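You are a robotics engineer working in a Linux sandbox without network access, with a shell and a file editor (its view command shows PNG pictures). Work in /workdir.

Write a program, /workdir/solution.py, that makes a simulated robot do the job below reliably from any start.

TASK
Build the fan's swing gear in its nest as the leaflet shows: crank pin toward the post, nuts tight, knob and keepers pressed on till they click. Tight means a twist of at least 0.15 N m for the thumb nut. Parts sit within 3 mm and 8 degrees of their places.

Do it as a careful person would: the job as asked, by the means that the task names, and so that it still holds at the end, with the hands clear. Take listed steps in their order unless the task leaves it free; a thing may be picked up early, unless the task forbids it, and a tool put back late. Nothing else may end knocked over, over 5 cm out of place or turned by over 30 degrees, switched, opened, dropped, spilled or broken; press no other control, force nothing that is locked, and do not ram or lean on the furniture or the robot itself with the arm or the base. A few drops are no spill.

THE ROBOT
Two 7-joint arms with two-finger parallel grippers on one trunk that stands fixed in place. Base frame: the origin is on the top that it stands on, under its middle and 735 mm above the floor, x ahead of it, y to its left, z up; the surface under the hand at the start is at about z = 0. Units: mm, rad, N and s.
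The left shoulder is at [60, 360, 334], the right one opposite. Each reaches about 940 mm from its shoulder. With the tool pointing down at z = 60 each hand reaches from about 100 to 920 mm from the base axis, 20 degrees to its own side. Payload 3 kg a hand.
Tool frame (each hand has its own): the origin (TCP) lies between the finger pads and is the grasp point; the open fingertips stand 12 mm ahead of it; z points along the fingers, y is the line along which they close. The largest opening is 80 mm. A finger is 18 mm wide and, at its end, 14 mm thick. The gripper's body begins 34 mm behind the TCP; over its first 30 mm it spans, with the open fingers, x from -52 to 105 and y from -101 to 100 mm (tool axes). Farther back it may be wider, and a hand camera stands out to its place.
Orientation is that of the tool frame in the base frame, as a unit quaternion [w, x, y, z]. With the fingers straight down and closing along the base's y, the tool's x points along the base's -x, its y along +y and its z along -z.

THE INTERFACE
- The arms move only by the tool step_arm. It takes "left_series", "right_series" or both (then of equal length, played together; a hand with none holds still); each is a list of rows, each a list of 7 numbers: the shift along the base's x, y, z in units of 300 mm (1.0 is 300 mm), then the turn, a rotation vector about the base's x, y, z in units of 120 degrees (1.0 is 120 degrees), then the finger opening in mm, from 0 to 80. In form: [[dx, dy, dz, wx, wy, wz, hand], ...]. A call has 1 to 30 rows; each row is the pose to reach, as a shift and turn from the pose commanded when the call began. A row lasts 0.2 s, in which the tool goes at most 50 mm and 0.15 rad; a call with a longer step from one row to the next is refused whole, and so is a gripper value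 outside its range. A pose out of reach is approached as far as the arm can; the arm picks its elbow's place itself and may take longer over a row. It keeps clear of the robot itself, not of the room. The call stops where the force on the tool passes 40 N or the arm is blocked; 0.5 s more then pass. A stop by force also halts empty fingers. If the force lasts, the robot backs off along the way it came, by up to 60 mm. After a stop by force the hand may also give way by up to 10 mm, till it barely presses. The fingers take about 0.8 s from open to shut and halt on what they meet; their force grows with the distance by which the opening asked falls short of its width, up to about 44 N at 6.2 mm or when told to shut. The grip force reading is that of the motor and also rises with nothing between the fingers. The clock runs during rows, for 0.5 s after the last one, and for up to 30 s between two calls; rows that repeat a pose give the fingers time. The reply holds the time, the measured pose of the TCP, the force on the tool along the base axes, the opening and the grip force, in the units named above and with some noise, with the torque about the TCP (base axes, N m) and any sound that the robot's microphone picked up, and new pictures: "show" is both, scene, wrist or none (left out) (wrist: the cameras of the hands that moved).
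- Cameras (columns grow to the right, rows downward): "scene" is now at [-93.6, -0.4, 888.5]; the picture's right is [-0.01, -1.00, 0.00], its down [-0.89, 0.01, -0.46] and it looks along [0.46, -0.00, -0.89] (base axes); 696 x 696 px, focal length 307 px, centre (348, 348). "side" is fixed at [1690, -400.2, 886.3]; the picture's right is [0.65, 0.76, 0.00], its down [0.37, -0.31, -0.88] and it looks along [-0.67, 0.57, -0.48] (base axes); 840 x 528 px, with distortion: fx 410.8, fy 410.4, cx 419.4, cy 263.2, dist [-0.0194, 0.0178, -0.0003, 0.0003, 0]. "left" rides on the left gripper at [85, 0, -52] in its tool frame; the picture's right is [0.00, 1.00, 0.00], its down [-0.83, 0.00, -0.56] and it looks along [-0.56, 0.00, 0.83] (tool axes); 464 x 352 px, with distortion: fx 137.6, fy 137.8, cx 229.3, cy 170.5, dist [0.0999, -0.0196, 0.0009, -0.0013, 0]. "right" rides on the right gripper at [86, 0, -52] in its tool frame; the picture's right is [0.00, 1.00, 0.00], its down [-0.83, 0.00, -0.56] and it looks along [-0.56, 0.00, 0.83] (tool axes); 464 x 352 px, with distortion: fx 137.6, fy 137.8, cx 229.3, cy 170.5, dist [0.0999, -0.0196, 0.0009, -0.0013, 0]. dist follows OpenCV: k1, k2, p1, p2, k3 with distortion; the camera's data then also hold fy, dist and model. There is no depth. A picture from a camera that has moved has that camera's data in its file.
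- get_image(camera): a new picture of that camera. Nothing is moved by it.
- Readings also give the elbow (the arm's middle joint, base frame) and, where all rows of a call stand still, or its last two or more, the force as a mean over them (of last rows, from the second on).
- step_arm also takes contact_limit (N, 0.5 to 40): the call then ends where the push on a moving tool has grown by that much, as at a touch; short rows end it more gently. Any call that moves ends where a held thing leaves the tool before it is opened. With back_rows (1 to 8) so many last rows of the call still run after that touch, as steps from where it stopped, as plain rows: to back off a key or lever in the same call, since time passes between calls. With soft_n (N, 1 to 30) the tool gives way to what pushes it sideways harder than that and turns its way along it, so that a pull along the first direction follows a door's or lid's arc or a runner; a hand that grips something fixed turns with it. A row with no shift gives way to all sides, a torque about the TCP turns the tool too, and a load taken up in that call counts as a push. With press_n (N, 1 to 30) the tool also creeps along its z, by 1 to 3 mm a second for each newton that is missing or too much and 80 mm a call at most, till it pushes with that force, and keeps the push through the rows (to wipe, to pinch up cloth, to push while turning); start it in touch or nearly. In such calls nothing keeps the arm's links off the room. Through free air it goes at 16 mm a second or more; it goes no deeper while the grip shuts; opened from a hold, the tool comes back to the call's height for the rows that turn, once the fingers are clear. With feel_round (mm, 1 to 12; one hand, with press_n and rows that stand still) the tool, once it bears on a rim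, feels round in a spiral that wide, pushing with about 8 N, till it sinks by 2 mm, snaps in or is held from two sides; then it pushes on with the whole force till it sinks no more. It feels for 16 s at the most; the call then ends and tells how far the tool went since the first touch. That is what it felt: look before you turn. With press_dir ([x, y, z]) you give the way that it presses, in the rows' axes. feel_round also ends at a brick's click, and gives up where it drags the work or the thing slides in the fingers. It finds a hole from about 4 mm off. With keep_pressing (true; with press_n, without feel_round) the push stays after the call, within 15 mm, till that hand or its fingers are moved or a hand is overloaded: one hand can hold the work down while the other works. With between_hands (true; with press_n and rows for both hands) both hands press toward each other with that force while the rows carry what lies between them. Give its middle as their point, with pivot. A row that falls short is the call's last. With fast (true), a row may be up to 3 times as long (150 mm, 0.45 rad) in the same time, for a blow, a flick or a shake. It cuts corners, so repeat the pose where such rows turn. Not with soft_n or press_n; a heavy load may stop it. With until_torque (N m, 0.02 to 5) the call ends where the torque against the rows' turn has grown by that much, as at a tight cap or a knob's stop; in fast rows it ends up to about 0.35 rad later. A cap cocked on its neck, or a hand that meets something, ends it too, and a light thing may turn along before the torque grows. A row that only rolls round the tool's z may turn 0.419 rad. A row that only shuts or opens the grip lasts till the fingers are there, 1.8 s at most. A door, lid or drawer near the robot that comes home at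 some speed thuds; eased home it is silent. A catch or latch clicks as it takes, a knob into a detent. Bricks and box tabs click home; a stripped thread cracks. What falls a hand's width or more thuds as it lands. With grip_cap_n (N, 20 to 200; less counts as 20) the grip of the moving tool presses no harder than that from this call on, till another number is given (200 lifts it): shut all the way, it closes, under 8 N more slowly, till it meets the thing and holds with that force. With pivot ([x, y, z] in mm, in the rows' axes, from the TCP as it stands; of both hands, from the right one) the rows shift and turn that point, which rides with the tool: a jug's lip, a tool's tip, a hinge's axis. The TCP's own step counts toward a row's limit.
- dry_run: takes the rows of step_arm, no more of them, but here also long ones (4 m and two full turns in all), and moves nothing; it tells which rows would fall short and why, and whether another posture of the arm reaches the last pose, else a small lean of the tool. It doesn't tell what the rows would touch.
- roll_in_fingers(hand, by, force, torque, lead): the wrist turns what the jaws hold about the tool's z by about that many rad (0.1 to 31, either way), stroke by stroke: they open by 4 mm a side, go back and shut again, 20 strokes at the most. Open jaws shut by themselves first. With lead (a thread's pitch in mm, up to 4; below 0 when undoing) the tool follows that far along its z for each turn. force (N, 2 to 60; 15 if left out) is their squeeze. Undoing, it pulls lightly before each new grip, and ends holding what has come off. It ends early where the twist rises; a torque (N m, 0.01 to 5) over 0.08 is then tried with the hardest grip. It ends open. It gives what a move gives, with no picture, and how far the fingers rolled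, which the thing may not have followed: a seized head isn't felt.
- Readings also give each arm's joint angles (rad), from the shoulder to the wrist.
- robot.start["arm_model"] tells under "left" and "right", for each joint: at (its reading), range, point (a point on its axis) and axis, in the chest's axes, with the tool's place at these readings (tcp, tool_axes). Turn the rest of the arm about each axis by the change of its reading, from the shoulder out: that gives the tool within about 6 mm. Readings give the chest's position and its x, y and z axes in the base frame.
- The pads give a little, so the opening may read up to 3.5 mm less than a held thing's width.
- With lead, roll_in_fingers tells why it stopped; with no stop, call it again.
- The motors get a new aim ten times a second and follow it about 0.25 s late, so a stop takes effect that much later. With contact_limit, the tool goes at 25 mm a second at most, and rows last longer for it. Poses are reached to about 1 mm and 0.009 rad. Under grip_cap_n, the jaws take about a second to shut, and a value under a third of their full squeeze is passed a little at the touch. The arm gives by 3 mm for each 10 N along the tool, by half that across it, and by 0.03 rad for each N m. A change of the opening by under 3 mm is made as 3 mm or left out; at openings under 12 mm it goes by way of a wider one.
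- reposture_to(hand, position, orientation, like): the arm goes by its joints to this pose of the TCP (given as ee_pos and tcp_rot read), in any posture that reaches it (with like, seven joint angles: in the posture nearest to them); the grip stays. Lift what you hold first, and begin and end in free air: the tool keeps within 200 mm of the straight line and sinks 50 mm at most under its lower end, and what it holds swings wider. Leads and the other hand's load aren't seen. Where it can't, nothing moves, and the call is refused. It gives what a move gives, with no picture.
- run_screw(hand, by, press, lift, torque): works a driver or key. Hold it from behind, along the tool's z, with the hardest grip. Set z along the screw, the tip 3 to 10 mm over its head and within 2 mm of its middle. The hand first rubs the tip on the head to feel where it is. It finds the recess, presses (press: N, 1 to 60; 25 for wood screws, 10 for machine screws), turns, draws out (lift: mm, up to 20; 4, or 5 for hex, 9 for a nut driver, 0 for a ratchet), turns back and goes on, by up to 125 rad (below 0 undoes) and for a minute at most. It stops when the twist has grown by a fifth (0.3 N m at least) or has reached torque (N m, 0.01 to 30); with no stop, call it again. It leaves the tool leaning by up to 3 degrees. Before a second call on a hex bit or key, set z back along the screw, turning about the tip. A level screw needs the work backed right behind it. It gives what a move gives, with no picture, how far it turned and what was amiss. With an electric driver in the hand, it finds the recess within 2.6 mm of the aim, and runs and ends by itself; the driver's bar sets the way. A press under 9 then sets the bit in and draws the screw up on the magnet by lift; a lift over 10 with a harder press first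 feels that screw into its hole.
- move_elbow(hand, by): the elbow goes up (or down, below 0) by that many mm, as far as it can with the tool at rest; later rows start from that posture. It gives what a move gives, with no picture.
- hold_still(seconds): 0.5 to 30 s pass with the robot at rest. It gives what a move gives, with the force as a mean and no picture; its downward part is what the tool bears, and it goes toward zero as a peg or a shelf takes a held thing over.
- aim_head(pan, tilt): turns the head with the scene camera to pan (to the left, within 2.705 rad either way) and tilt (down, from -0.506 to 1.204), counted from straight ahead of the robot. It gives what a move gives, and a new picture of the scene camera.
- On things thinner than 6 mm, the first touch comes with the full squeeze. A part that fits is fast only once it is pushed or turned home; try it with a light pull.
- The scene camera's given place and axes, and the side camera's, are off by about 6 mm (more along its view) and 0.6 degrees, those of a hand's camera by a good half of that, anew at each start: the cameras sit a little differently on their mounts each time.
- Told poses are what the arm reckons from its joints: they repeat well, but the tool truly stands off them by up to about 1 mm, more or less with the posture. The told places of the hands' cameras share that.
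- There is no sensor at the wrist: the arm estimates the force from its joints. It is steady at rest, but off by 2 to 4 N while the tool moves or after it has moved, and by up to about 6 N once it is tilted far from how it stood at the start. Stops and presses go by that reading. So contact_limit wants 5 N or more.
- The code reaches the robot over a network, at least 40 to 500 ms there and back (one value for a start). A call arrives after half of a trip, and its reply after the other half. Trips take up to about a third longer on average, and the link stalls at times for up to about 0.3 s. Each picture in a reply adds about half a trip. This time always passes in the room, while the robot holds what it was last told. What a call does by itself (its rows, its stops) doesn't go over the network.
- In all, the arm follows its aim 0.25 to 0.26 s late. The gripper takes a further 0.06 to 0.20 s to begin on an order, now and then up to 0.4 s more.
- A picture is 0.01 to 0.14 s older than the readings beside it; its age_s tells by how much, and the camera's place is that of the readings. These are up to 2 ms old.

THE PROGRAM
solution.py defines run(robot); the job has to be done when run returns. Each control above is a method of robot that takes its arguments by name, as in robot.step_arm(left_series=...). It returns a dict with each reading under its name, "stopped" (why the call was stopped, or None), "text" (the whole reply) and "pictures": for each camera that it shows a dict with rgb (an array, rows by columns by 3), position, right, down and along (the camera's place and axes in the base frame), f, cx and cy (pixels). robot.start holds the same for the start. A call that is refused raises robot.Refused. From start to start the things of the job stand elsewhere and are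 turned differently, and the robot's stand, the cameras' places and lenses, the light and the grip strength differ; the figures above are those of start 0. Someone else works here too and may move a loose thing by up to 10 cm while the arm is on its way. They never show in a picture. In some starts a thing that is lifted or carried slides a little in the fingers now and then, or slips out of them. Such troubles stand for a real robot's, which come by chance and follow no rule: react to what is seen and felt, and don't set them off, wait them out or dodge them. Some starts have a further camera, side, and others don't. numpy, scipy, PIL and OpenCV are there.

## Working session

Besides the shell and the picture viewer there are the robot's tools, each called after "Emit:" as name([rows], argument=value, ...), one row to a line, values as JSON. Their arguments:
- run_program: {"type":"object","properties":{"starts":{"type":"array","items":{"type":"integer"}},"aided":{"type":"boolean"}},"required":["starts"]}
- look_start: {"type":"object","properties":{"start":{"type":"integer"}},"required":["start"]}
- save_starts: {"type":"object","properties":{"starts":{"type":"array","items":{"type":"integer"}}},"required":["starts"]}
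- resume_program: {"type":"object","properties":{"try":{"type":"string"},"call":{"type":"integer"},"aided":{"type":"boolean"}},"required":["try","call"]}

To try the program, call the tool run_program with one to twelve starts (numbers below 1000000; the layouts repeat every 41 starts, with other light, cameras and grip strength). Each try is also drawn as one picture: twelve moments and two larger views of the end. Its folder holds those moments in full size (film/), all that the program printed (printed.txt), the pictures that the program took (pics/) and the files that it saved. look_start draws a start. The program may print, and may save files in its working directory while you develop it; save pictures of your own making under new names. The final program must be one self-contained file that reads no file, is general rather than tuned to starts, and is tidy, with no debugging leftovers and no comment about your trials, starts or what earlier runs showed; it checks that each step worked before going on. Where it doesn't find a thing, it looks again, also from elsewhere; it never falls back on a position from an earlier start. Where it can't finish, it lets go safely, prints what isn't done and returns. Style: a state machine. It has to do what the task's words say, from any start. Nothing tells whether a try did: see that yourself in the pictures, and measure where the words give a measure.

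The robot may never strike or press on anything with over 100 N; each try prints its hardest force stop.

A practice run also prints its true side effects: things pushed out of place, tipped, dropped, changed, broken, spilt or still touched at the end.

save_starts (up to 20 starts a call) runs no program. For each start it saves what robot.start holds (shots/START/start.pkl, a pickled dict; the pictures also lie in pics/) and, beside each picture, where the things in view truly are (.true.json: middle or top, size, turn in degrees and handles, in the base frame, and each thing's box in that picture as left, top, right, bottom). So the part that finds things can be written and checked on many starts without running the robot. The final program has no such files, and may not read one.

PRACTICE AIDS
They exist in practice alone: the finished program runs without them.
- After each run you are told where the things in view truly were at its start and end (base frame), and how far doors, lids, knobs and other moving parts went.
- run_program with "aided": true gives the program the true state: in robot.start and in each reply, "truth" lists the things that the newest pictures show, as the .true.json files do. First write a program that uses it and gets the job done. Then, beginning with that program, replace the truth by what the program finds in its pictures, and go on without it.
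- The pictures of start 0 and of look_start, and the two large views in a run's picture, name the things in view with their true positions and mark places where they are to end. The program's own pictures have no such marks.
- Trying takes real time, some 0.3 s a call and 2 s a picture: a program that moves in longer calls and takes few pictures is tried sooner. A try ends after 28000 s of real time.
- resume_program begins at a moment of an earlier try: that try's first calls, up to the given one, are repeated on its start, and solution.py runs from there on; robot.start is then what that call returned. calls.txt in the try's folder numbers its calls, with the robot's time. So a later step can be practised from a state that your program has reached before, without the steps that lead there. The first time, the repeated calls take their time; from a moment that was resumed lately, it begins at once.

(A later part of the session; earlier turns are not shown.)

```bash
cd /workdir && cat src/40_arm.py src/60_cell.py
```

```text
# ---------------------------------------------------------------- moving the arms

REST = vec(0.1, -0.35, 0, 2.05, 0, 1.45, 0)
WITHDRAWN = vec(0.3, -0.55, 0, 1.4, 0, 1.9, 0)
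MAST = np.vstack([np.linspace((0, 0, 0), (-110, 0, 900), 19), (10, 0, 40)])
MAST_RADII = np.r_[np.full(19, 48.0), 80.0]
FOOT_RADIUS, FOOT_HEIGHT = 100.0, 165.0
OWN_GAP, OTHER_GAP = 24.0, 45.0
ROOM_GAPS = np.where(np.arange(len(RADII)) < HAND_FROM, 24.0, 12.0)
SAFE_HEIGHT, LOW_HEIGHT = 100.0, 30.0


class Arm:
    """One arm: straight moves, changes of posture, and what room it has for them."""

    def __init__(self, cell, hand):
        self.cell, self.robot, self.hand = cell, cell.robot, hand
        self.aim = self.tool
        self.opening = 80.0
        self.load = np.zeros((0, 3))

    def reading(self, name):
        return self.cell.reply[f'{self.hand}_{name}']

    @property
    def tool(self):
        w, x, y, z = self.reading('tcp_rot')
        return Pose(self.reading('ee_pos'), Rotation.from_quat([x, y, z, w]).as_matrix())

    @property
    def q(self):
        return vec(*self.reading('joint angles'))

    @property
    def width(self):
        return self.reading('grip_width')

    @property
    def force(self):
        return vec(*self.reading('ft_force'))

    @property
    def other(self):
        return self.cell.arms[OTHER[self.hand]]

    # -- room

    def room(self, q, other_q=None):
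        """What is left, in mm, beyond the gaps to be kept from the robot, the wall and the leaflet."""
        q = np.atleast_2d(q)
        spheres = arm_spheres(self.hand, q)
        far, far_radii = spheres[:, WRIST_FROM:], RADII[WRIST_FROM:]
        moving, radii = spheres[:, ELBOW_FROM - 8:], RADII[ELBOW_FROM - 8:]
        other = arm_spheres(OTHER[self.hand], self.other.q if other_q is None else other_q)
        from_foot = np.hypot(far[..., 0] - SHOULDER[0], np.abs(far[..., 1]) + SHOULDER[1]) - FOOT_RADIUS
        foot = np.hypot(np.maximum(from_foot, 0), np.maximum(far[..., 2] - FOOT_HEIGHT, 0)) - far_radii
        gaps = [sphere_gap(spheres[:, :ELBOW_FROM], RADII[:ELBOW_FROM], far, far_radii) - OWN_GAP,
                sphere_gap(moving, radii, other, RADII) - OTHER_GAP,
                sphere_gap(moving, radii, MAST, MAST_RADII), foot.min(1),
                (self.cell.surroundings(moving) - radii - ROOM_GAPS[ELBOW_FROM - 8:]).min(1),
                (spheres[:, ELBOW_FROM:HAND_FROM, 2] - RADII[ELBOW_FROM:HAND_FROM]).min(1) - 60]
        return np.min(gaps, 0)

    def room_alone(self, q):
        return self.room(q, WITHDRAWN)

    def awkwardness(self, q, room):
        """Low for postures with the elbow up, far from joint ends, obstacles and a stretched arm."""
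        q = np.atleast_2d(q)
        margins = np.minimum(q - JOINT_LOW, JOINT_HIGH - q)
        sideways = np.abs(link_frames(q)['upper'][1][:, 2, 1])
        return (3 * sideways + 0.25 * np.abs(q[:, 2]) + 0.25 * np.abs(q[:, 4]) + 1.5 * (np.abs(q[:, 4]) > 1.5) + 0.05 * np.abs(q[:, 6] + 0.8)
                + 3 * np.maximum(1 - margins / 0.25, 0).sum(1) + 2 * np.maximum(1 - room / 25, 0)
                + 3 * np.maximum(1.1 - q[:, 3], 0))

    def way_up(self, q, tool, rise):
        """The tool poses that lead up from a posture, and the posture at their end; None if there is no way.

        Close to its own foot the arm has to swerve outward once it is above the low parts.
        """
        outward = unit((tool.p - SHOULDER * MIRROR[self.hand]) * (1, 1, 0))
        swerves = [[tool.raised(LOW_HEIGHT), tool.raised(rise).shifted(outward * by)] for by in (35, 70)]
        for way in [[tool.raised(rise)]] + (swerves if rise > LOW_HEIGHT else []):
            path = [q]
            for pose in way:
                path = None if path is None else follow(self.hand, path[-1], pose)
                if path is not None and (joint_margin(path).min() < 0.015 or self.room_alone(path).min() < -4):
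                    path = None
            if path is not None:
                return way, path[-1]
        return None

    def posture_for(self, tool, rise=0.0):
        """The handiest way to come down to a pose from `rise` above it: (cost, posture up there), or None."""
        q = postures(self.hand, tool, 0.08)
        q = q[(joint_margin(q) > 0.04) & (q[:, 3] > 0.65) & (np.abs(q[:, 2]) < 1.7)]
        if not len(q):
            return None
        room = self.room_alone(q)
        cost = self.awkwardness(q, room) + np.where(room > 0, 0, np.inf) + 0.12 * np.linalg.norm(q - self.q, axis=1)
        found = self.way_up(q[cost.argmin()], tool, rise) if np.isfinite(cost.min()) else None
        return found and (max(cost.min() - 0.6, 0) + 0.5 * (len(found[0]) - 1), found[1])

    # -- straight moves

    def rows(self, goal, step, hold, opening):
        shift, turn = goal.p - self.aim.p, rot_log(goal.R @ self.aim.R.T)
        count = int(np.clip(np.ceil(max(np.linalg.norm(shift) / step, np.linalg.norm(turn) / 0.12)), 1, 30 - hold))
        parts = np.minimum(np.arange(1, count + hold + 1) / count, 1)
        return [[*(shift * s / 300).tolist(), *(turn * s / np.radians(120)).tolist(), float(opening)] for s in parts]

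    def play(self, rows, goal, **options):
        reply = self.cell.note(self.robot.step_arm(**{f'{self.hand}_series': rows}, **options))
        arrived = not reply['stopped'] and 'out of reach' not in reply['text']
        self.aim = goal if arrived and 'press_n' not in options else self.tool
        return arrived

    def move(self, goal, step=25.0, hold=0, opening=None, **options):
        """Moves straight to a pose. Returns whether the arm got there without a stop."""
        if opening is not None:
            self.opening = float(np.clip(opening, 0, 80))
        return self.play(self.rows(goal, step, hold, self.opening), goal, **options)

    def go(self, goal, step=25.0, slack=8.0, **options):
        """A straight move through free air."""
        self.move(goal, step, **options)
        if self.cell.reply['stopped'] or np.linalg.norm(self.aim.p - goal.p) > slack:
            raise Trouble(f'the {self.hand} arm did not get through: {self.cell.reply["stopped"] or "out of reach"}')

    def set_opening(self, opening):
        self.move(self.aim, opening=opening)

    def turn(self, angle, about, **options):
        """Turns the tool round an upright line, anticlockwise from above."""
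        pieces = int(abs(angle) / 1.5) + 1
        for _ in range(pieces):
            if not self.move(self.aim.turned(rot_z(angle / pieces), about), hold=2, **options):
                break

    def wind_back(self, stroke, about):
        """Turns the wrist back far enough for a clockwise stroke."""
        middle = (JOINT_LOW[6] + JOINT_HIGH[6]) / 2
        self.turn(max(stroke / 2 - (middle - self.q[6]) * MIRROR[self.hand][1], 0), about)

    def twist(self, about):
        """The twist against a slow clockwise turn. One reading is too noisy, so this is the mean of many."""
        readings = []
        for _ in range(10):
            self.turn(-0.04, about)
            readings.append(self.reading('moment')[2])
        return np.mean(readings)

    def press(self, force, rows, **options):
        self.move(self.aim, hold=rows, press_n=force, press_dir=[0, 0, -1], **options)

    def roll(self, angle, torque, lead):
        """Turns what the fingers hold along a thread. Returns the angle, and whether the twist rose to the torque."""
        reply = self.cell.note(self.robot.roll_in_fingers(hand=self.hand, by=angle, force=20, torque=torque, lead=lead))
        self.aim, self.opening = self.tool, self.width
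        return reply.get('fingers rolled', 0), 'twist' in (reply['stopped'] or '')

    # -- changes of posture

    def outline(self, q):
        """Points round the hand and what it holds, for one or many postures."""
        p, R = forward(self.hand, q)
        points = np.vstack([self.load, hand_corners(self.opening)])
        return p[..., None, :] + points @ np.swapaxes(R, -1, -2)

    def lowest(self, q):
        return self.outline(q)[..., 2].min(-1)

    def is_free(self, q):
        return q[3] > 0.7 and joint_margin(q) > 0.05 and self.lowest(q) >= SAFE_HEIGHT and self.room(q)[0] >= 0

    def swing_is_free(self, a, b):
        """Whether the joints can run evenly from a to b with the hand and its load above the parts."""
        path = np.linspace(a, b, int(np.abs(b - a).max() / 0.06) + 3)
        p = forward(self.hand, path)[0]
        if np.linalg.norm(np.cross(p - p[0], unit(p[-1] - p[0])), axis=1).max() > 180:
            return False
        low = self.lowest(path)
        if p[:, 2].min() < p[[0, -1], 2].min() - 35 or low.min() < min(SAFE_HEIGHT, low[0], low[-1]) - 6:
            return False
        room = self.room(path)
        return room.min() >= min(0, room[0], room[-1]) - 3

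    def route(self, goal):
        """A chain of free swings to a posture, with as small a detour as can be found."""
        if self.swing_is_free(self.q, goal):
            return [goal]
        random = np.random.default_rng(0)
        for size in np.linspace(0.1, 0.8, 150):
            q = self.q + (goal - self.q) * random.uniform(0.25, 0.75)
            q = q + size * ((REST - q) * random.random(7) + random.normal(0, 0.15, 7))
            if self.is_free(q) and self.swing_is_free(self.q, q) and self.swing_is_free(q, goal):
                return [q, goal]
        return self.long_route(goal, random)

    def long_route(self, goal, random):
        """A chain of free swings, found by growing a random tree from each end."""
        trees = [[[self.q]], [[goal]]]
        for attempt in range(3000):
            own, other = trees[attempt % 2], trees[1 - attempt % 2]
            chain = own[random.integers(len(own))]
            toward = REST if random.random() < 0.6 else other[random.integers(len(other))][-1]
            q = chain[-1] + (toward - chain[-1]) * random.random() * (random.random(7) < 0.7)
            q = np.clip(q + random.normal(0, random.choice([0.05, 0.2, 0.5]), 7), JOINT_LOW + 0.1, JOINT_HIGH - 0.1)
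            if self.is_free(q) and self.swing_is_free(chain[-1], q):
                own.append(chain + [q])
                match = min(other, key=lambda branch: np.linalg.norm(branch[-1] - q))
                if self.swing_is_free(q, match[-1]):
                    whole = own[-1] + match[::-1]
                    return self.shortened(whole[::-1] if attempt % 2 else whole)
        raise Trouble(f'no way for the {self.hand} arm')

    def shortened(self, chain):
        stops, at = [], 0
        while at < len(chain) - 1:
            at = next((i for i in range(len(chain) - 1, at + 1, -1) if self.swing_is_free(chain[at], chain[i])), at + 1)
            stops.append(chain[at])
        return stops

    def swing_straight(self, q):
        """One even run of the joints. Where room is scarce the robot takes it only in pieces or as a straight move."""
        p, R = forward(self.hand, q)
        x, y, z, w = Rotation.from_matrix(R).as_quat().tolist()
        try:
            reply = self.cell.note(self.robot.reposture_to(
                hand=self.hand, position=p.tolist(), orientation=[w, x, y, z], like=q.tolist()))
        except self.robot.Refused:
            if np.abs(q - self.q).max() < 0.4 and np.linalg.norm(p - self.tool.p) < 130:
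                return self.go(Pose(p, R))
            self.swing_straight((self.q + q) / 2)
            return self.swing_straight(q)
        self.aim = self.tool if reply['stopped'] else Pose(p, R)
        if reply['stopped']:
            raise Trouble(f'the {self.hand} arm was stopped: {reply["stopped"]}')

    def swing(self, goal, slack=0.03):
        """Goes by the joints to a posture."""
        if np.abs(goal - self.q).max() > slack:
            for q in self.route(goal):
                self.swing_straight(q)

    def rise(self):
        """Lifts the hand and what it holds above everything on the table."""
        missing = SAFE_HEIGHT - self.lowest(self.q)
        if missing > 3:
            found = self.way_up(self.q, self.aim, missing)
            for pose in found[0] if found else [self.aim.raised(missing)]:
                self.go(pose)

    def come_down(self, tool, above, **options):
        """Goes from the safe height to some way above a pose."""
        if np.linalg.norm((tool.p - self.aim.p)[:2]) > 15 and above < LOW_HEIGHT:
            self.go(tool.raised(LOW_HEIGHT), **options)
        self.go(tool.raised(above), 15, hold=1, **options)

    def withdraw(self):
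        self.rise()
        self.swing(WITHDRAWN, 0.15)

    def travel(self, goal):
        """Goes to a posture over the table, after the other arm has made way."""
        self.other.withdraw()
        self.rise()
        self.swing(goal)


# ---------------------------------------------------------------- what is where

SIGHT, CLOSE_SIGHT = rad(28), rad(10)
VIEW_LEANS = rad(np.arange(-35, 36, 7))
LOOK_HEIGHT = 50.0
HANDY_YAW = {'left': rad(-40), 'right': rad(40)}
FOOT = Shape(Cylinder(74, 0, 400), Box((-150, 30), (-103, 103), (0, 18)), Box((-130, 0), (-85, 85), (0, 100)))
TRUNK = [Body(FOOT, Pose(SHOULDER * (1, side, 0))) for side in SIDES]
TRUNK.append(Body(Shape(Cylinder(53, 0, 70), Box((-150, 70), (-32, 32), (70, 500))), Pose()))


class Cell:
    """The robot and everything known about the table."""

    def __init__(self, robot):
        self.robot, self.reply = robot, robot.start
        self.arms = {hand: Arm(self, hand) for hand in HANDS}
        self.lenses = {hand: Lens(robot.start['pictures'][hand], self.arms[hand].tool) for hand in HANDS}
        self.board = Pose((330, 0, BOARD_TOP))
        self.case = Body(CASE, self.board)
        self.loose, self.fitted = [], []
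        self.active = 'left'
        self.clicks = 0

    def note(self, reply):
        self.reply = reply
        self.clicks += any(sound in str(reply.get('heard')) for sound in ('snap', 'click'))
        return reply

    def surroundings(self, points):
        """The distance to the leaflet and to the wall beside the table."""
        return np.minimum(self.leaflet().distance(points), points[..., 1] - self.board.p[1] - WALL_Y)

    def leaflet(self):
        return Body(LEAFLET, self.board @ LEAFLET_PLACE, 'any')

    def fixtures(self):
        return [Body(shape, self.board, 'wood') for shape in FIXTURES] + [Body(LABEL, self.board)]

    def scenery(self):
        return TRUNK + [self.leaflet()]

    def things(self, *but):
        return [body for body in (self.case, *self.fixtures(), *self.loose, *self.fitted) if body not in but]

    def ground(self, points):
        """The height of the board or table under some points."""
        on_board = (np.abs(self.board.inv()(points)[..., :2]) < (160, 420)).all(-1)
        return self.board.p[2] - BOARD_TOP * ~on_board

    def by_the_edge(self, body):
        return np.ptp(self.ground(body.points)) > 0

    def crowding(self, tool, opening, bodies):
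        """A cost for how near the hand comes to things on its way down to a pose; None if it would touch."""
        points = tool(hand_points(opening))
        points = points[points[:, 2] < SAFE_HEIGHT]
        if not len(points):
            return 0.0
        if min(Body(BOARD, self.board).distance(points).min(), points[:, 2].min() - self.board.p[2] + BOARD_TOP) < 0.8:
            return None
        swept = np.vstack([points + UP * up for up in (0, 5, 10, 16, 23, 31, 40, 50)])
        swept = swept[swept[:, 2] < SAFE_HEIGHT]
        gaps = vec(*[body.gap(swept if isinstance(body, Part) else points, 10)
                     for body in (*bodies, Body(BOARD_SIDES, self.board), self.leaflet())])
        return None if gaps.min() < 1.2 else float(1.5 * ((1 - gaps / 10) ** 2).sum())

    def travel(self, hand, posture):
        self.active = hand
        self.arms[hand].travel(posture)

    def hover(self, point, yaws, above, opening):
        """Brings the handiest hand, fingers down, to some way above a point. Returns its pose at the point."""
        def reach(option):
            found = self.arms[option[0]].posture_for(option[1], SAFE_HEIGHT + FINGERTIP - point[2])
            return found and (found[0], (*option, found[1]))

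        found = cheapest([(0.4 * (hand != self.active) + 0.15 * abs(wrap(yaw - HANDY_YAW[hand])), (hand, tool_pose(point, yaw)))
                          for hand, yaw in product(HANDS, yaws)], reach)
        if found is None:
            raise Trouble(f'no hand reaches {point.round()}')
        hand, tool, posture = found[1]
        self.travel(hand, posture)
        self.arms[hand].set_opening(opening)
        self.arms[hand].come_down(tool, above, contact_limit=12)
        return tool

    def photo(self, hand):
        data = self.robot.get_image(camera=hand)['pictures'][hand]
        return Picture(data, self.lenses[hand], self.arms[hand].width)

    def viewpoint(self, hand, point, distance, yaw, lean, sight):
        """The tool pose from which the camera sees a point at the angle `sight` from the fingers' direction."""
        tool = tool_pose((0, 0, 0), yaw, lean)
        return tool.shifted(point - tool(self.lenses[hand].on_tool.p + distance * vec(-np.sin(sight), 0, np.cos(sight))))

    def clears(self, tool):
        """Whether the open hand stays well above everything near it."""
        points = tool(hand_points(80)[::3])
        for body in self.things():
            near = np.linalg.norm((points - body.centre)[:, :2], axis=1) < body.shape.radius + 20
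            if (points[near, 2] < body.points[:, 2].max() + 15).any():
                return False
        return True

    def look_at(self, point, distance, slant, sight=SIGHT, floor=SAFE_HEIGHT, hands=HANDS, yaw=None, unlike=()):
        """Takes a picture of a point at a slant from the vertical, from another side than some earlier ones."""
        others = [body for body in self.things() + self.scenery() if body.distance(point) > 6] + [Body(BOARD, self.board)]
        options = []
        for hand, heading, lean, farther in product(hands, rad(np.arange(-180, 180, 15)), VIEW_LEANS, range(0, 200, 15)):
            tool = self.viewpoint(hand, point, distance + farther, heading, lean, sight)
            eye = tool(self.lenses[hand].on_tool.p)
            cost = 2 * abs(sight - lean - slant) + farther / 50 + 0.6 * (hand != self.active)
            cost += 0.15 * abs(wrap(heading - HANDY_YAW[hand])) if yaw is None else 2 * abs(wrap(heading - yaw))
            cost += sum(4 * max(0, 0.9 - angle_between(unit(eye - point), unit(old.camera.p - point))) for old in unlike)
            if tool(hand_corners(80))[:, 2].min() >= floor:
                options.append((cost, (hand, tool, eye)))

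        def reach(option):
            hand, tool, eye = option
            rise = max(SAFE_HEIGHT - tool(hand_corners(80))[:, 2].min(), 0)
            found = self.clears(tool) and self.arms[hand].posture_for(tool, rise)
            if found:
                hidden = any(body.hides(point[None] - 3 * UP, eye)[0] for body in others)
                return found[0] + 3 * hidden, (hand, found[1], tool)

        found = cheapest(options, reach)
        if found is None:
            raise NoView(f'no view of {point.round()}')
        hand, posture, tool = found[1]
        self.travel(hand, posture)
        arm = self.arms[hand]
        if arm.opening < 70 or np.linalg.norm(arm.aim.p - tool.p) > 3:
            arm.come_down(tool, 0, opening=80, slack=40)
        return self.photo(hand)

    # -- the case, and the cameras' errors

    def find_case(self, picture):
        """Searches a picture from high above for the case. Returns whether it is there."""
        shifts, found = lattice(130, 220, 0, 3.5), []
        for yaw in rad([-12, -6, 0, 6, 12]):
            case = Body(CASE, Pose(self.board.p, rot_z(yaw)))
            scores = picture.edge_match(case, shifts, every=8)
            found.append((scores.max(), case.pose.shifted(shifts[scores.argmax()])))
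        pose, support = fit_body(Body(CASE, max(found, key=lambda f: f[0])[1]), [picture], (4, 4, 0, 0, 0, 0.06))
        if support > 0.4:
            self.board = self.case.pose = pose
        return support > 0.4

    def bare_board(self, picture):
        """The chroma of the board round the case."""
        pixels = picture.project(self.board(lattice(130, 200, 0, 8)))
        return picture.chroma[picture.indices(pixels)][picture.shows(pixels)]

    def calibrate(self, pictures):
        """Finds the case's place and each camera's error from pictures taken all round the case."""
        slopes, shifts, offsets = [], lattice(12, 12, 16, 2), []
        for picture in pictures:
            offsets.append(shifts[picture.edge_match(self.case, shifts, self.fixtures(), 5).argmax()])
            slopes.append(np.hstack([np.eye(3)] + [-picture.told.R * (picture.lens is lens) for lens in self.lenses.values()]))
        prior = np.diag(1 / vec(10, 10, 0.5, 4, 4, 8, 4, 4, 8))
        x = np.linalg.lstsq(np.vstack(slopes + [prior]), np.concatenate(offsets + [np.zeros(9)]), rcond=None)[0]
        self.board = self.case.pose = self.case.pose.shifted(x[:3])
        for lens, shift in zip(self.lenses.values(), x[3:].reshape(2, 3)):
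            lens.correction = lens.correction.shifted(shift)

        def place(x, picture, index):
            first = 6 + 6 * list(self.lenses.values()).index(picture.lens)
            camera = picture.told.shifted(x[18 + 3 * index:][:3]) @ picture.lens.correction @ nudge(x[first:first + 6])
            return camera.inv() @ self.case.pose @ nudge(x)

        views = [(picture, *picture.visible_edges(self.case, self.fixtures()), partial(place, picture=picture, index=i))
                 for i, picture in enumerate(pictures)]
        spread = [2, 2, 0.5, 0, 0, 0.02] + [2, 2, 3, 0.007, 0.007, 0.007] * 2 + [0.25] * 3 * len(pictures)
        x, support = fit_edges(views, spread, (3, 2.5, 2, 1.5, 1.5, 1.5))
        self.board = self.case.pose = self.case.pose @ nudge(x)
        for lens, error in zip(self.lenses.values(), x[6:18].reshape(2, 6)):
            lens.correction = lens.correction @ nudge(error)
            lens.board_chroma = np.median(np.vstack(
                [self.bare_board(picture) for picture in pictures if picture.lens is lens]), 0)
        return support
```

```bash
cd /workdir && cat src/80_plan.py
```

```text
# ---------------------------------------------------------------- choosing a grip

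HEADINGS = rad(np.arange(0, 360, 10))
LEANS = rad(np.arange(-180, 180, 7.5))
# How far ahead of the TCP the grip point lies, how far the grip is moved up the part, and what that costs.
DEPTHS = [(6.0, 0.0, 0.0), (3.0, 0.0, 0.3), (8.5, 0.0, 0.6), (7.0, 4.0, 1.2)]
FACE_DEPTHS = [(6.0, 1.5), (10.0, 2.0), (14.0, 3.0)]


class Grip:
    """The tool's pose in a part's frame. twin is the grip with which a round part goes down just the same."""

    def __init__(self, pose, width, cost, twin=None):
        self.pose, self.width, self.cost, self.twin = pose, width, cost, twin or self
        self.wide, self.loose = round(min(width + 11, 80)), round(max(width + 6, 14))


# A part is picked with a hand and a grip, and goes to its seat or down on the board for a new grip.
Plan = namedtuple('Plan', 'part hand grip pick_posture goal place_posture to_seat')


@lru_cache(None)
def grips_on(kind):
    """The grips across a part and, if it is round and short, those on its two faces."""
    plain = []
    for lean, (ahead, up, cost) in product(LEANS, DEPTHS):
        tool = tool_pose(kind.grip + up * np.sign(np.cos(lean)) * UP, 0, lean)
        plain.append(Grip(tool.shifted(-ahead * tool.axis), kind.width, cost))
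    if kind.fits is None and kind.height < 30:
        for side, (ahead, cost) in product(SIDES, FACE_DEPTHS):
            tool = Pose(kind.shape.centre, rot_vec(vec(side * np.pi / 2, 0, 0)))
            plain.append(Grip(tool.shifted(-ahead * tool.axis), kind.height, cost))
    return [Grip(grip.pose.turned(rot_z(heading), kind.grip), grip.width, grip.cost, grip if kind.fits is None else None)
            for grip, heading in product(plain, HEADINGS if kind.sides is None else rad(kind.sides))]


def attitude(hand, tool):
    """A first guess at how awkward a tool pose is; infinite for one that is out of the question."""
    slant, roll = angle_between(tool.axis, -UP), abs(tool.R[2, 1])
    if slant > rad(66) or roll > 0.5:
        return np.inf
    return 2.2 * slant + 3 * roll + 0.15 * abs(wrap(tool_yaw(tool) - HANDY_YAW[hand]))


class Planner:
    """Searches the hands, and the ways to grip a part, for the move with the most room."""

    def __init__(self, cell, part, shunned):
        self.cell, self.part, self.kind, self.shunned = cell, part, part.kind, shunned
        self.others = cell.things(part)
        self.picking = lru_cache(None)(self.picking)

    def access(self, hand, grip, pose, opening, bodies):
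        """The cost of having the hand on a part at a pose, and the posture above it; None if it cannot be."""
        tool = pose @ grip.pose
        crowding = self.cell.crowding(tool, opening, bodies)
        if crowding is None:
            return None
        lowest = min(tool(hand_points(opening))[:, 2].min(), Part(self.kind, pose).points[:, 2].min())
        found = self.cell.arms[hand].posture_for(tool, SAFE_HEIGHT - lowest)
        if found is None:
            return None
        tried = sum(hand == old_hand and np.linalg.norm(tool.p - old.p) < 30
                    and np.linalg.norm(rot_log(tool.R @ old.R.T)) < 0.5 for old_hand, old in self.shunned)
        return crowding + 0.5 * found[0] + 1.5 * tried, found[1]

    def picking(self, hand, grip):
        part = self.part
        found = self.access(hand, grip, part.pose, grip.wide, self.others + [part])
        if found:
            eye = (part.pose @ grip.pose).raised(20)(self.cell.lenses[hand].on_tool.p)
            return found[0] + 1.5 * any(body.hides(part.centre[None], eye)[0] for body in self.others), found[1]

    def placing(self, hand, grip, goals):
        """The best of some (cost, pose of the part): its cost, the pose and the posture above it; or None."""
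        def reach(pose):
            found = self.access(hand, grip, pose, grip.loose, self.others)
            return found and (found[0], (pose, found[1]))
        return cheapest([(cost + attitude(hand, pose @ grip.pose), pose) for cost, pose in goals], reach)

    def search(self, goals, to_seat):
        """The best plan with its cost, or None. goals(grip) lists (cost, pose of the part)."""
        goals = lru_cache(None)(goals)

        @lru_cache(None)
        def least(hand, grip):
            return min((cost + attitude(hand, pose @ grip.pose) for cost, pose in goals(grip)), default=np.inf)

        @lru_cache(None)
        def placing(hand, grip):
            return self.placing(hand, grip, goals(grip))

        def complete(option):
            hand, grip = option
            start = self.picking(hand, grip)
            end = start and placing(hand, grip.twin)
            if end:
                goal = end[1][0] @ grip.twin.pose @ grip.pose.inv()
                return start[0] + end[0] - least(hand, grip.twin), Plan(self.part, hand, grip, start[1], goal, end[1][1], to_seat)

        options = []
        for hand, grip in product(HANDS, grips_on(self.kind)):
            cost = attitude(hand, self.part.pose @ grip.pose) + grip.cost + 0.1 * (hand != self.cell.active)
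            if cost < np.inf:
                options.append((cost + least(hand, grip.twin), (hand, grip)))
        return cheapest(options, complete)

    def to_seat(self, seat):
        """A plan to fit the part. A nut has to be gripped along its axis, to be rolled."""
        turns = HEADINGS if self.kind.fits is None else rad(self.kind.fits)
        goals = [(0.0, seat @ Pose(R=rot_z(turn))) for turn in turns]
        return self.search(lambda grip: [] if self.kind is NUT and grip.pose.axis[2] > -0.999 else goals, True)

    def goals_at(self, spot, grip):
        """The ways to put the part down at a spot, the cheaper the nearer they are to how it should rest."""
        goals = []
        for lean in rad(np.arange(-37.5, 61, 7.5)):
            tool = tool_pose((0, 0, 0), 0, lean)
            part = Part(self.kind, tool @ grip.pose.inv())
            bottom = part.points[:, 2].min()
            drop = max(bottom - tool(hand_corners(grip.loose))[:, 2].min() + 1.2, 0)
            pose = part.pose.shifted(spot - part.centre * (1, 1, 0) + UP * (drop - bottom))
            tilt = np.arccos(np.clip(abs(pose.axis[2]) if self.kind.two_ended else pose.axis[2], -1, 1))
            if drop < 4:
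                cost = 7 * abs(tilt - self.kind.tilt) + 0.5 * drop
                goals += [(cost, pose.turned(rot_z(turn), spot)) for turn in HEADINGS[::3]]
        return goals

    def open_spots(self):
        """The places on the board with the most room round them, far enough apart to be worth trying each."""
        points = self.cell.board(lattice(110, 250, 0, 10))
        room = np.min([body.distance(points + 4 * UP) for body in self.others], 0)
        from_foot = np.hypot(points[:, 0] - SHOULDER[0], np.abs(points[:, 1]) + SHOULDER[1])
        cost = np.linalg.norm(points - self.part.centre, axis=1) / 20 - np.minimum(room, 60) - np.minimum(from_foot, 320) / 5
        spots = []
        for point in points[cost.argsort()]:
            if len(spots) < 3 and all(np.linalg.norm(point - spot) > 100 for spot in spots):
                spots.append(point)
        return spots

    def to_open_board(self):
        return best_of(self.search(partial(self.goals_at, spot), False) for spot in self.open_spots())

    def put_aside(self, plan):
        """A plan under way, changed so that the part goes down on the board."""
        for spot in self.open_spots():
            found = self.placing(plan.hand, plan.grip, self.goals_at(spot, plan.grip))
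            if found:
                return plan._replace(goal=found[1][0], place_posture=found[1][1], to_seat=False)
        raise Trouble(f'no room to put the {self.kind.name} down')
```

```bash
cd /workdir && cat src/90_job.py
```

```text
# ---------------------------------------------------------------- the job

CALIBRATION_VIEWS = rad([(-30, 41, 28), (45, 11, 28), (100, 45, 10), (165, 26, 40)])
NUT_PITCH, NUT_RUN, NUT_TCP, NUT_OPENING = 1.0, 38.0, 15.0, 36
TIGHT, TOO_TIGHT = 0.15, 0.6
PUSHES = (15, 22, 30, None)
BOSS = Shape(Cylinder(10.9, 45, 49.5))
PIN, CAPPED_PIN = Shape(CRANK.shape.solids[-1]), Shape(Cylinder(6.5, 54.3, 65.3, (CRANK_THROW, 0)))
CRANK_STEP, LINK_STEP, KEEPER_STEP = ([kind for kind, _ in STEPS].index(kind) for kind in (CRANK, LINK, KEEPER))
MOST_SETBACKS = 12


class Job:
    """The state machine. Each state is a method that returns the next state."""

    def __init__(self, robot):
        self.robot, self.cell = robot, Cell(robot)
        self.scout = Scout(self.cell)
        self.calibrated = self.fastened = False
        self.step = self.setbacks = self.blocks = self.clicks = 0
        self.shunned = []
        self.part = self.plan = self.held = self.goal = self.last_seen = None

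    def run(self):
        state = self.find_case
        while state:
            try:
                state = state()
            except (Trouble, self.robot.Refused) as trouble:
                print(f'Step {self.step + 1}: {trouble}')
                self.setbacks += 1
                state = self.recover
            if state and self.setbacks > MOST_SETBACKS:
                state = self.give_up()

    @property
    def kind(self):
        return STEPS[self.step][0]

    @property
    def seat(self):
        return self.cell.case.pose @ STEPS[self.step][1]

    @property
    def arm(self):
        return self.cell.arms[self.cell.active]

    # -- getting to know the table

    def find_case(self):
        cell = self.cell
        for hand, slant in product(HANDS, rad([25, 10])):
            if cell.find_case(cell.look_at(cell.board((0, 0, 10)), 300, slant + 0.05 * self.setbacks, hands=[hand])):
                return self.calibrate
        raise Trouble('the gear case is not to be seen')

    def calibrate(self):
        cell = self.cell
        pictures = [cell.look_at(cell.board((0, -10, 25)), 150, slant, sight, hands=[hand], yaw=yaw * MIRROR[hand][1])
                    for hand in HANDS for yaw, slant, sight in CALIBRATION_VIEWS]
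        support = cell.calibrate(pictures)
        dev('  calibrated', round(support, 2), cell.board.p, np.degrees(cell.board.yaw))  #DEV
        if support < 0.45:
            raise Trouble('the pictures of the gear case do not agree')
        self.calibrated = True
        cell.loose = [Part(kind, cell.board @ kind.home) for kind, _ in STEPS if kind.home is not None]
        return self.survey

    def survey(self):
        """Maps the parts that are missing. One that is nowhere on the table may have fallen into its seat."""
        cell = self.cell
        self.scout.survey(self.last_seen)
        if any(part.kind is self.kind for part in cell.loose):
            return self.choose
        self.setbacks += 1
        if self.setbacks > 3:
            cell.loose = []
        self.part, self.goal = Part(self.kind, self.seat), self.seat
        cell.fitted.append(self.part)
        return self.verify

    def lose_track(self):
        """Takes the part off the map, to be looked for again."""
        cell, self.last_seen = self.cell, self.part.centre
        cell.loose, cell.fitted = ([part for part in parts if part is not self.part] for parts in (cell.loose, cell.fitted))
        self.part = self.held = None

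    def next_step(self):
        self.step, self.setbacks, self.shunned, self.fastened = self.step + 1, 0, [], False
        self.part, self.last_seen, self.clicks = None, None, self.cell.clicks
        return self.true_crank if self.step in (LINK_STEP, KEEPER_STEP, len(STEPS)) else self.choose

    # -- picking

    def choose(self):
        cell = self.cell
        if self.step == len(STEPS):
            return self.finish
        planners = [Planner(cell, part, self.shunned) for part in cell.loose if part.kind is self.kind]
        if not planners:
            return self.survey
        found = (best_of(planner.to_seat(self.seat) for planner in planners)
                 or best_of(planner.to_open_board() for planner in planners))
        if found is None:
            self.part = planners[0].part
            raise Trouble(f'no grip on the {self.kind.name}')
        self.plan, self.part, self.blocks = found[1], found[1].part, 0
        dev('  plan', round(found[0], 2), self.plan.to_seat, self.plan.hand, dt(self.part.pose @ self.plan.grip.pose), '->', dt(self.plan.goal @ self.plan.grip.pose))  #DEV
        return self.approach

    def approach(self):
        """Stops just above the part and checks that it still lies as mapped."""
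        cell, part, grip = self.cell, self.part, self.plan.grip
        tool = part.pose @ grip.pose
        self.shunned.append((self.plan.hand, tool))
        cell.travel(self.plan.hand, self.plan.pick_posture)
        above = part.points[:, 2].max() + 7 - tool(hand_corners(grip.wide))[:, 2].min()
        self.arm.come_down(tool, above, opening=grip.wide, contact_limit=14)
        picture = cell.photo(cell.active)
        spread = (2, 2, 0.5, 0, 0, 0.05 * (part.kind.fits is not None or part.pose.axis[2] < 0.9))
        pose, support = fit_body(part, [picture], spread, cell.things(part))
        dev('  near', pose.p - part.pose.p, np.degrees(rot_log(pose.R @ part.pose.R.T)), round(support, 2), Part(part.kind, pose).centre, true(picture, part.kind))  #DEV
        if support < 0.33 or np.linalg.norm(pose(part.shape.centre) - part.centre) > 4:
            raise Trouble(f'the {part.kind.name} is not where it was')
        part.pose = pose
        self.arm.go((pose @ grip.pose).raised(above))
        return self.grip

    def grip(self):
        cell, arm, part, grip = self.cell, self.arm, self.part, self.plan.grip
        if not arm.move(part.pose @ grip.pose, 5, hold=1, contact_limit=10):
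            raise Trouble('the fingers met something on the way down')
        arm.set_opening(0)
        dev('  width', arm.width, arm.force, arm.tool.p - (part.pose @ grip.pose).p)  #DEV
        self.check_grip()
        held = arm.tool.inv() @ part.pose
        self.held = held.shifted(-held(grip.pose.p) * (0, 1, 0))
        cell.loose.remove(part)
        arm.load = self.held(part.shape.creases[0][::5])
        self.in_hand(cell.photo(arm.hand))  #DEV
        return self.carry

    def in_hand(self, picture):  #DEV
        part = Part(self.kind, picture.tool @ self.held)  #DEV
        dev('  in hand TRUE', [((t[0] - part.centre) @ picture.tool.R, t[1:]) for t in true(picture, part.kind) if np.linalg.norm(t[0] - part.centre) < 25])  #DEV

    def grips_part(self):
        return abs(self.arm.width - self.plan.grip.width + 1) < 2.5

    def check_grip(self):
        if not self.grips_part():
            raise Trouble(f'the fingers do not hold the {self.kind.name}')

    def carry(self):
        self.cell.travel(self.plan.hand, self.plan.place_posture)
        self.check_grip()
        self.goal = self.plan.goal
        self.arm.come_down(self.goal @ self.held.inv(), self.kind.entry + 8 if self.plan.to_seat else 20, contact_limit=12)
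        return self.align if self.plan.to_seat else self.set_down

    def let_go(self):
        arm = self.arm
        self.part.pose, self.held = arm.tool @ self.held, None
        arm.load = np.zeros((0, 3))
        arm.set_opening(self.plan.grip.loose)

    def lower_to_board(self):
        self.arm.move(self.goal.raised(-1) @ self.held.inv(), 2, hold=1, contact_limit=6)
        self.let_go()
        self.arm.rise()

    def set_down(self):
        """Puts the part on the board, to be picked again in a better way."""
        self.setbacks += 1
        self.lower_to_board()
        self.lose_track()
        self.scout.inspect(self.kind, self.last_seen)
        return self.choose

    # -- fitting

    def align(self):
        """Brings the part right over its seat, by a picture that shows both."""
        cell, arm, part = self.cell, self.arm, self.part
        in_case = cell.case.pose.inv() @ self.plan.goal
        for _ in range(3):
            self.check_grip()
            picture = cell.photo(arm.hand)
            part.pose = picture.tool @ self.held
            self.in_hand(picture)  #DEV
            case, support = fit_body(cell.case, [picture], (1, 1, 1, 0.003, 0.003, 0.003), [part, *cell.fitted],
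                                     reaches=(3, 2, 1.5, 1.5))
            self.goal = case @ in_case
            dev('  case', case.p - cell.case.pose.p, round(support, 2), 'error', self.goal.p - part.pose.p, np.degrees(rot_log(self.goal.R @ part.pose.R.T)))  #DEV
            if np.linalg.norm((self.goal.p - part.pose.p)[:2]) < 0.4:
                break
            arm.go(self.goal.raised(self.kind.entry + 4) @ part.pose.inv() @ arm.aim, hold=1)
        return self.insert

    def offset(self):
        """How far the part in the hand is from its seat."""
        return self.arm.tool.p - (self.goal @ self.held.inv()).p

    def straighten(self):
        """Takes back most of a sideways drift, so that nothing is left leaning."""
        drift = self.offset() * (1, 1, 0)
        self.arm.move(self.arm.aim.shifted(-unit(drift) * max(np.linalg.norm(drift) - 0.7, 0)), 1, hold=1)

    def insert(self):
        """Lowers the part till it bears. A few mm may be left over where it has slid down in the fingers."""
        arm, kind = self.arm, self.kind
        arm.move(arm.aim.raised(-self.offset()[2] - 2), 2, hold=1, contact_limit=7)
        dev('  short by', round(self.offset()[2], 2), self.offset()[:2], arm.force)  #DEV
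        self.check_grip()
        if self.offset()[2] > kind.proud + 1.5:
            arm.press(10, 2, feel_round=3 + 2 * self.blocks)
            dev('  felt, short by', round(self.offset()[2], 2), self.offset()[:2], arm.force, extra(self.cell.reply))  #DEV
            self.check_grip()
            if self.offset()[2] > max(kind.proud + 3.5, 5.5):
                raise Trouble(f'the {kind.name} does not go in')
            self.straighten()
        return {NUT: self.screw, KNOB: self.press, KEEPER: self.press}.get(kind, self.release)

    def leave_in_seat(self):
        self.part.pose, self.held = self.goal, None
        self.arm.load = np.zeros((0, 3))
        self.cell.fitted.append(self.part)

    def release(self):
        self.leave_in_seat()
        self.arm.set_opening(self.plan.grip.loose)
        return self.verify

    def screw(self):
        """Runs the nut down its stud. The hand drifts as it rolls, so it is set right between the runs."""
        if self.held is None:
            self.cell.hover(self.goal.p + NUT_TCP * UP, HEADINGS, self.kind.proud / 2, NUT_OPENING)
        else:
            self.leave_in_seat()
        arm, left = self.arm, NUT_RUN
        for _ in range(4):
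            rolled, tight = arm.roll(float(np.clip(left + 2, 3, 31)), 0.2, NUT_PITCH)
            left -= rolled
            dev('  rolled', rolled, tight, arm.tool.p - self.goal.p)  #DEV
            height = NUT_TCP + max(left, 0) * NUT_PITCH / (2 * np.pi)
            arm.move(tool_pose(self.goal.p + height * UP, tool_yaw(arm.aim)), 3, hold=1, opening=NUT_OPENING, contact_limit=10)
            if left < (6 if tight else 0):
                break
        return self.tighten

    def tighten(self):
        """Turns the nut with the full grip, and measures the twist against that of the empty hand."""
        arm, stud, twists = self.arm, self.goal.p, []
        for _ in range(6):
            arm.wind_back(3.0, stud)
            idle = arm.twist(stud)
            arm.set_opening(0)
            if abs(arm.width - NUT.width + 1) > 2.5:
                raise Trouble('the fingers do not hold the nut')
            arm.turn(-2.0, stud, until_torque=TOO_TIGHT)
            twists.append(arm.twist(stud) - idle)
            dev('  twist', round(twists[-1], 3), round(idle, 3), arm.width, arm.reading('finger_force'), arm.tool.p - stud, arm.q[6])  #DEV
            arm.set_opening(NUT_OPENING)
            self.fastened = np.mean(twists[-2:]) > TIGHT
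            if self.fastened:
                return self.verify
        raise Trouble('the nut does not get tight')

    def push_till_click(self):
        arm = self.arm
        for force in PUSHES if self.held is None else PUSHES[:-1]:
            if self.cell.clicks == self.clicks:
                if force:
                    arm.press(force, 8)
                else:
                    arm.move(arm.aim.raised(-18), 2, hold=1)
                dev('  pressed', force, arm.tool.p - self.goal.p, arm.force, extra(self.cell.reply))  #DEV
        self.fastened = self.cell.clicks > self.clicks

    def press(self):
        self.push_till_click()
        self.straighten()
        return self.release

    def press_on_top(self):
        """Presses with the shut fingertips on a part that has not clicked in the grip."""
        top = self.cell.hover(self.goal.p + (self.kind.height + FINGERTIP) * UP, HEADINGS, self.kind.proud + 6, 0)
        self.arm.move(top.raised(-2), 2, hold=1, contact_limit=7)
        dev('  touch', self.arm.tool.p - top.p)  #DEV
        self.push_till_click()
        return self.verify

    def verify(self):
        """Looks whether the part sits in its seat, and decides what is still to be done with it."""
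        part, kind = self.part, self.kind
        found, support = self.scout.near(part)
        seated = support > 0.3 and found.lies_at(part.pose)
        if seated and not kind.proud:
            return self.next_step
        if kind.proud and support > 0.3 and np.linalg.norm((found.centre - part.centre)[:2]) < 2.5:
            if self.fastened and (seated or kind is not NUT):
                return self.next_step
            self.setbacks += 1
            return self.screw if kind is NUT else self.press_on_top
        print(f'Step {self.step + 1}: the {kind.name} is not in its seat')
        self.lose_track()
        self.setbacks, self.fastened = self.setbacks + 1, False
        if support > 0.45:
            self.cell.loose.append(found)
        return self.survey

    # -- the crank's turn

    def crank_turn(self, picture, pin, span):
        """The crank's pose as a picture shows its boss, and the turn of the pin from there; None if it is not seen."""
        cell, crank = self.cell, self.cell.fitted[CRANK_STEP]
        others = [body for body in cell.things(crank) if body.distance(crank.pose((CRANK_THROW, 0, 62))) > 0]
        seat = cell.case.pose @ STEPS[CRANK_STEP][1]
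        boss, boss_support = fit_body(Body(BOSS, seat), [picture], (1.5, 1.5, 0.3, 0, 0, 0), others + [Body(pin, seat)], reaches=(3, 2, 1.5, 1.5))
        turns = rad(np.arange(-span, span + 1, 3))
        shifts = rot_z(turns) @ (CRANK_THROW * seat.R[:, 0]) - CRANK_THROW * seat.R[:, 0]
        turn = turns[picture.edge_match(Body(pin, boss), shifts, others).argmax()]
        pose, support = fit_body(Body(pin, boss @ Pose(R=rot_z(turn))), [picture], (0.2, 1, 0.3, 0, 0, 0), others,
                                 boss.R @ rot_z(turn), (2, 1.5, 1.5))
        x, y, _ = boss.inv()(pose((CRANK_THROW, 0, 0)))
        dev('  crank', np.degrees(turn), np.degrees(np.arctan2(y, x)).round(1), boss.p - seat.p, round(boss_support, 2), round(support, 2), true(picture, CRANK))  #DEV
        return (boss, np.arctan2(y, x)) if min(support, boss_support) > 0.3 else None

    def true_crank(self):
        """Checks that the crank pin still points at the post, and turns the crank back by its pin if not."""
        cell = self.cell
        pin = CAPPED_PIN if self.step > KEEPER_STEP else PIN
        grip = vec(CRANK_THROW, 0, 57 + FINGERTIP)
        seat = cell.case.pose @ STEPS[CRANK_STEP][1]
        tool = cell.hover(seat(grip), seat.yaw + vec(0, np.pi), 16, 30)
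        arm = self.arm
        for _ in range(4):
            found = self.crank_turn(cell.photo(arm.hand), pin, 45 if self.step > LINK_STEP else 180)
            if found is None or abs(found[1]) < rad(3.5):
                return self.choose
            boss, turn = found
            at_pin = Pose(boss(grip), tool.R).turned(rot_z(np.clip(turn, -0.7, 0.7)), boss.p)
            at_pin = at_pin.shifted(boss(rot_z(turn) @ grip) - at_pin.p)
            arm.go(at_pin.raised(16))
            arm.go(at_pin, 4, hold=1, contact_limit=8)
            arm.set_opening(0)
            arm.turn(-np.clip(turn, -0.7, 0.7), boss.p)
            arm.set_opening(30)
            arm.go(arm.aim.raised(16))
            arm.go(tool.raised(16), hold=1)
        print('The crank pin may not point quite at the post.')
        return self.choose

    # -- the end, and setbacks

    def finish(self):
        for arm in self.cell.arms.values():
            arm.withdraw()
        print('The swing gear is built.')

    def put_aside(self):
        self.part.pose = self.arm.tool @ self.held
        self.plan = Planner(self.cell, self.part, []).put_aside(self.plan)

    def recover(self):
        """Gets the hand clear, and goes on from what it still holds."""
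        if not self.calibrated:
            return self.find_case
        if self.held is not None and self.grips_part():
            self.arm.rise()
            self.blocks += 1
            if self.blocks > 1:
                self.put_aside()
            return self.carry
        if self.held is not None:
            self.let_go()
        self.arm.set_opening(max(self.arm.opening, self.arm.width + 8))
        self.arm.rise()
        if self.part in self.cell.fitted:
            return self.verify
        if self.part is not None:
            self.lose_track()
        return self.survey if self.step < len(STEPS) else self.finish

    def give_up(self):
        """Puts down what the hand holds, clears the table and says what is left."""
        with suppress(Trouble, self.robot.Refused):
            if self.held is not None and self.grips_part():
                self.arm.rise()
                self.put_aside()
                self.carry()
                self.lower_to_board()
        for arm in self.cell.arms.values():
            with suppress(Trouble, self.robot.Refused):
                arm.set_opening(max(arm.opening, arm.width + 8))
                arm.withdraw()
        print('Not done:', ', '.join(kind.name for kind, _ in STEPS[self.step:]) or 'the last check')
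```

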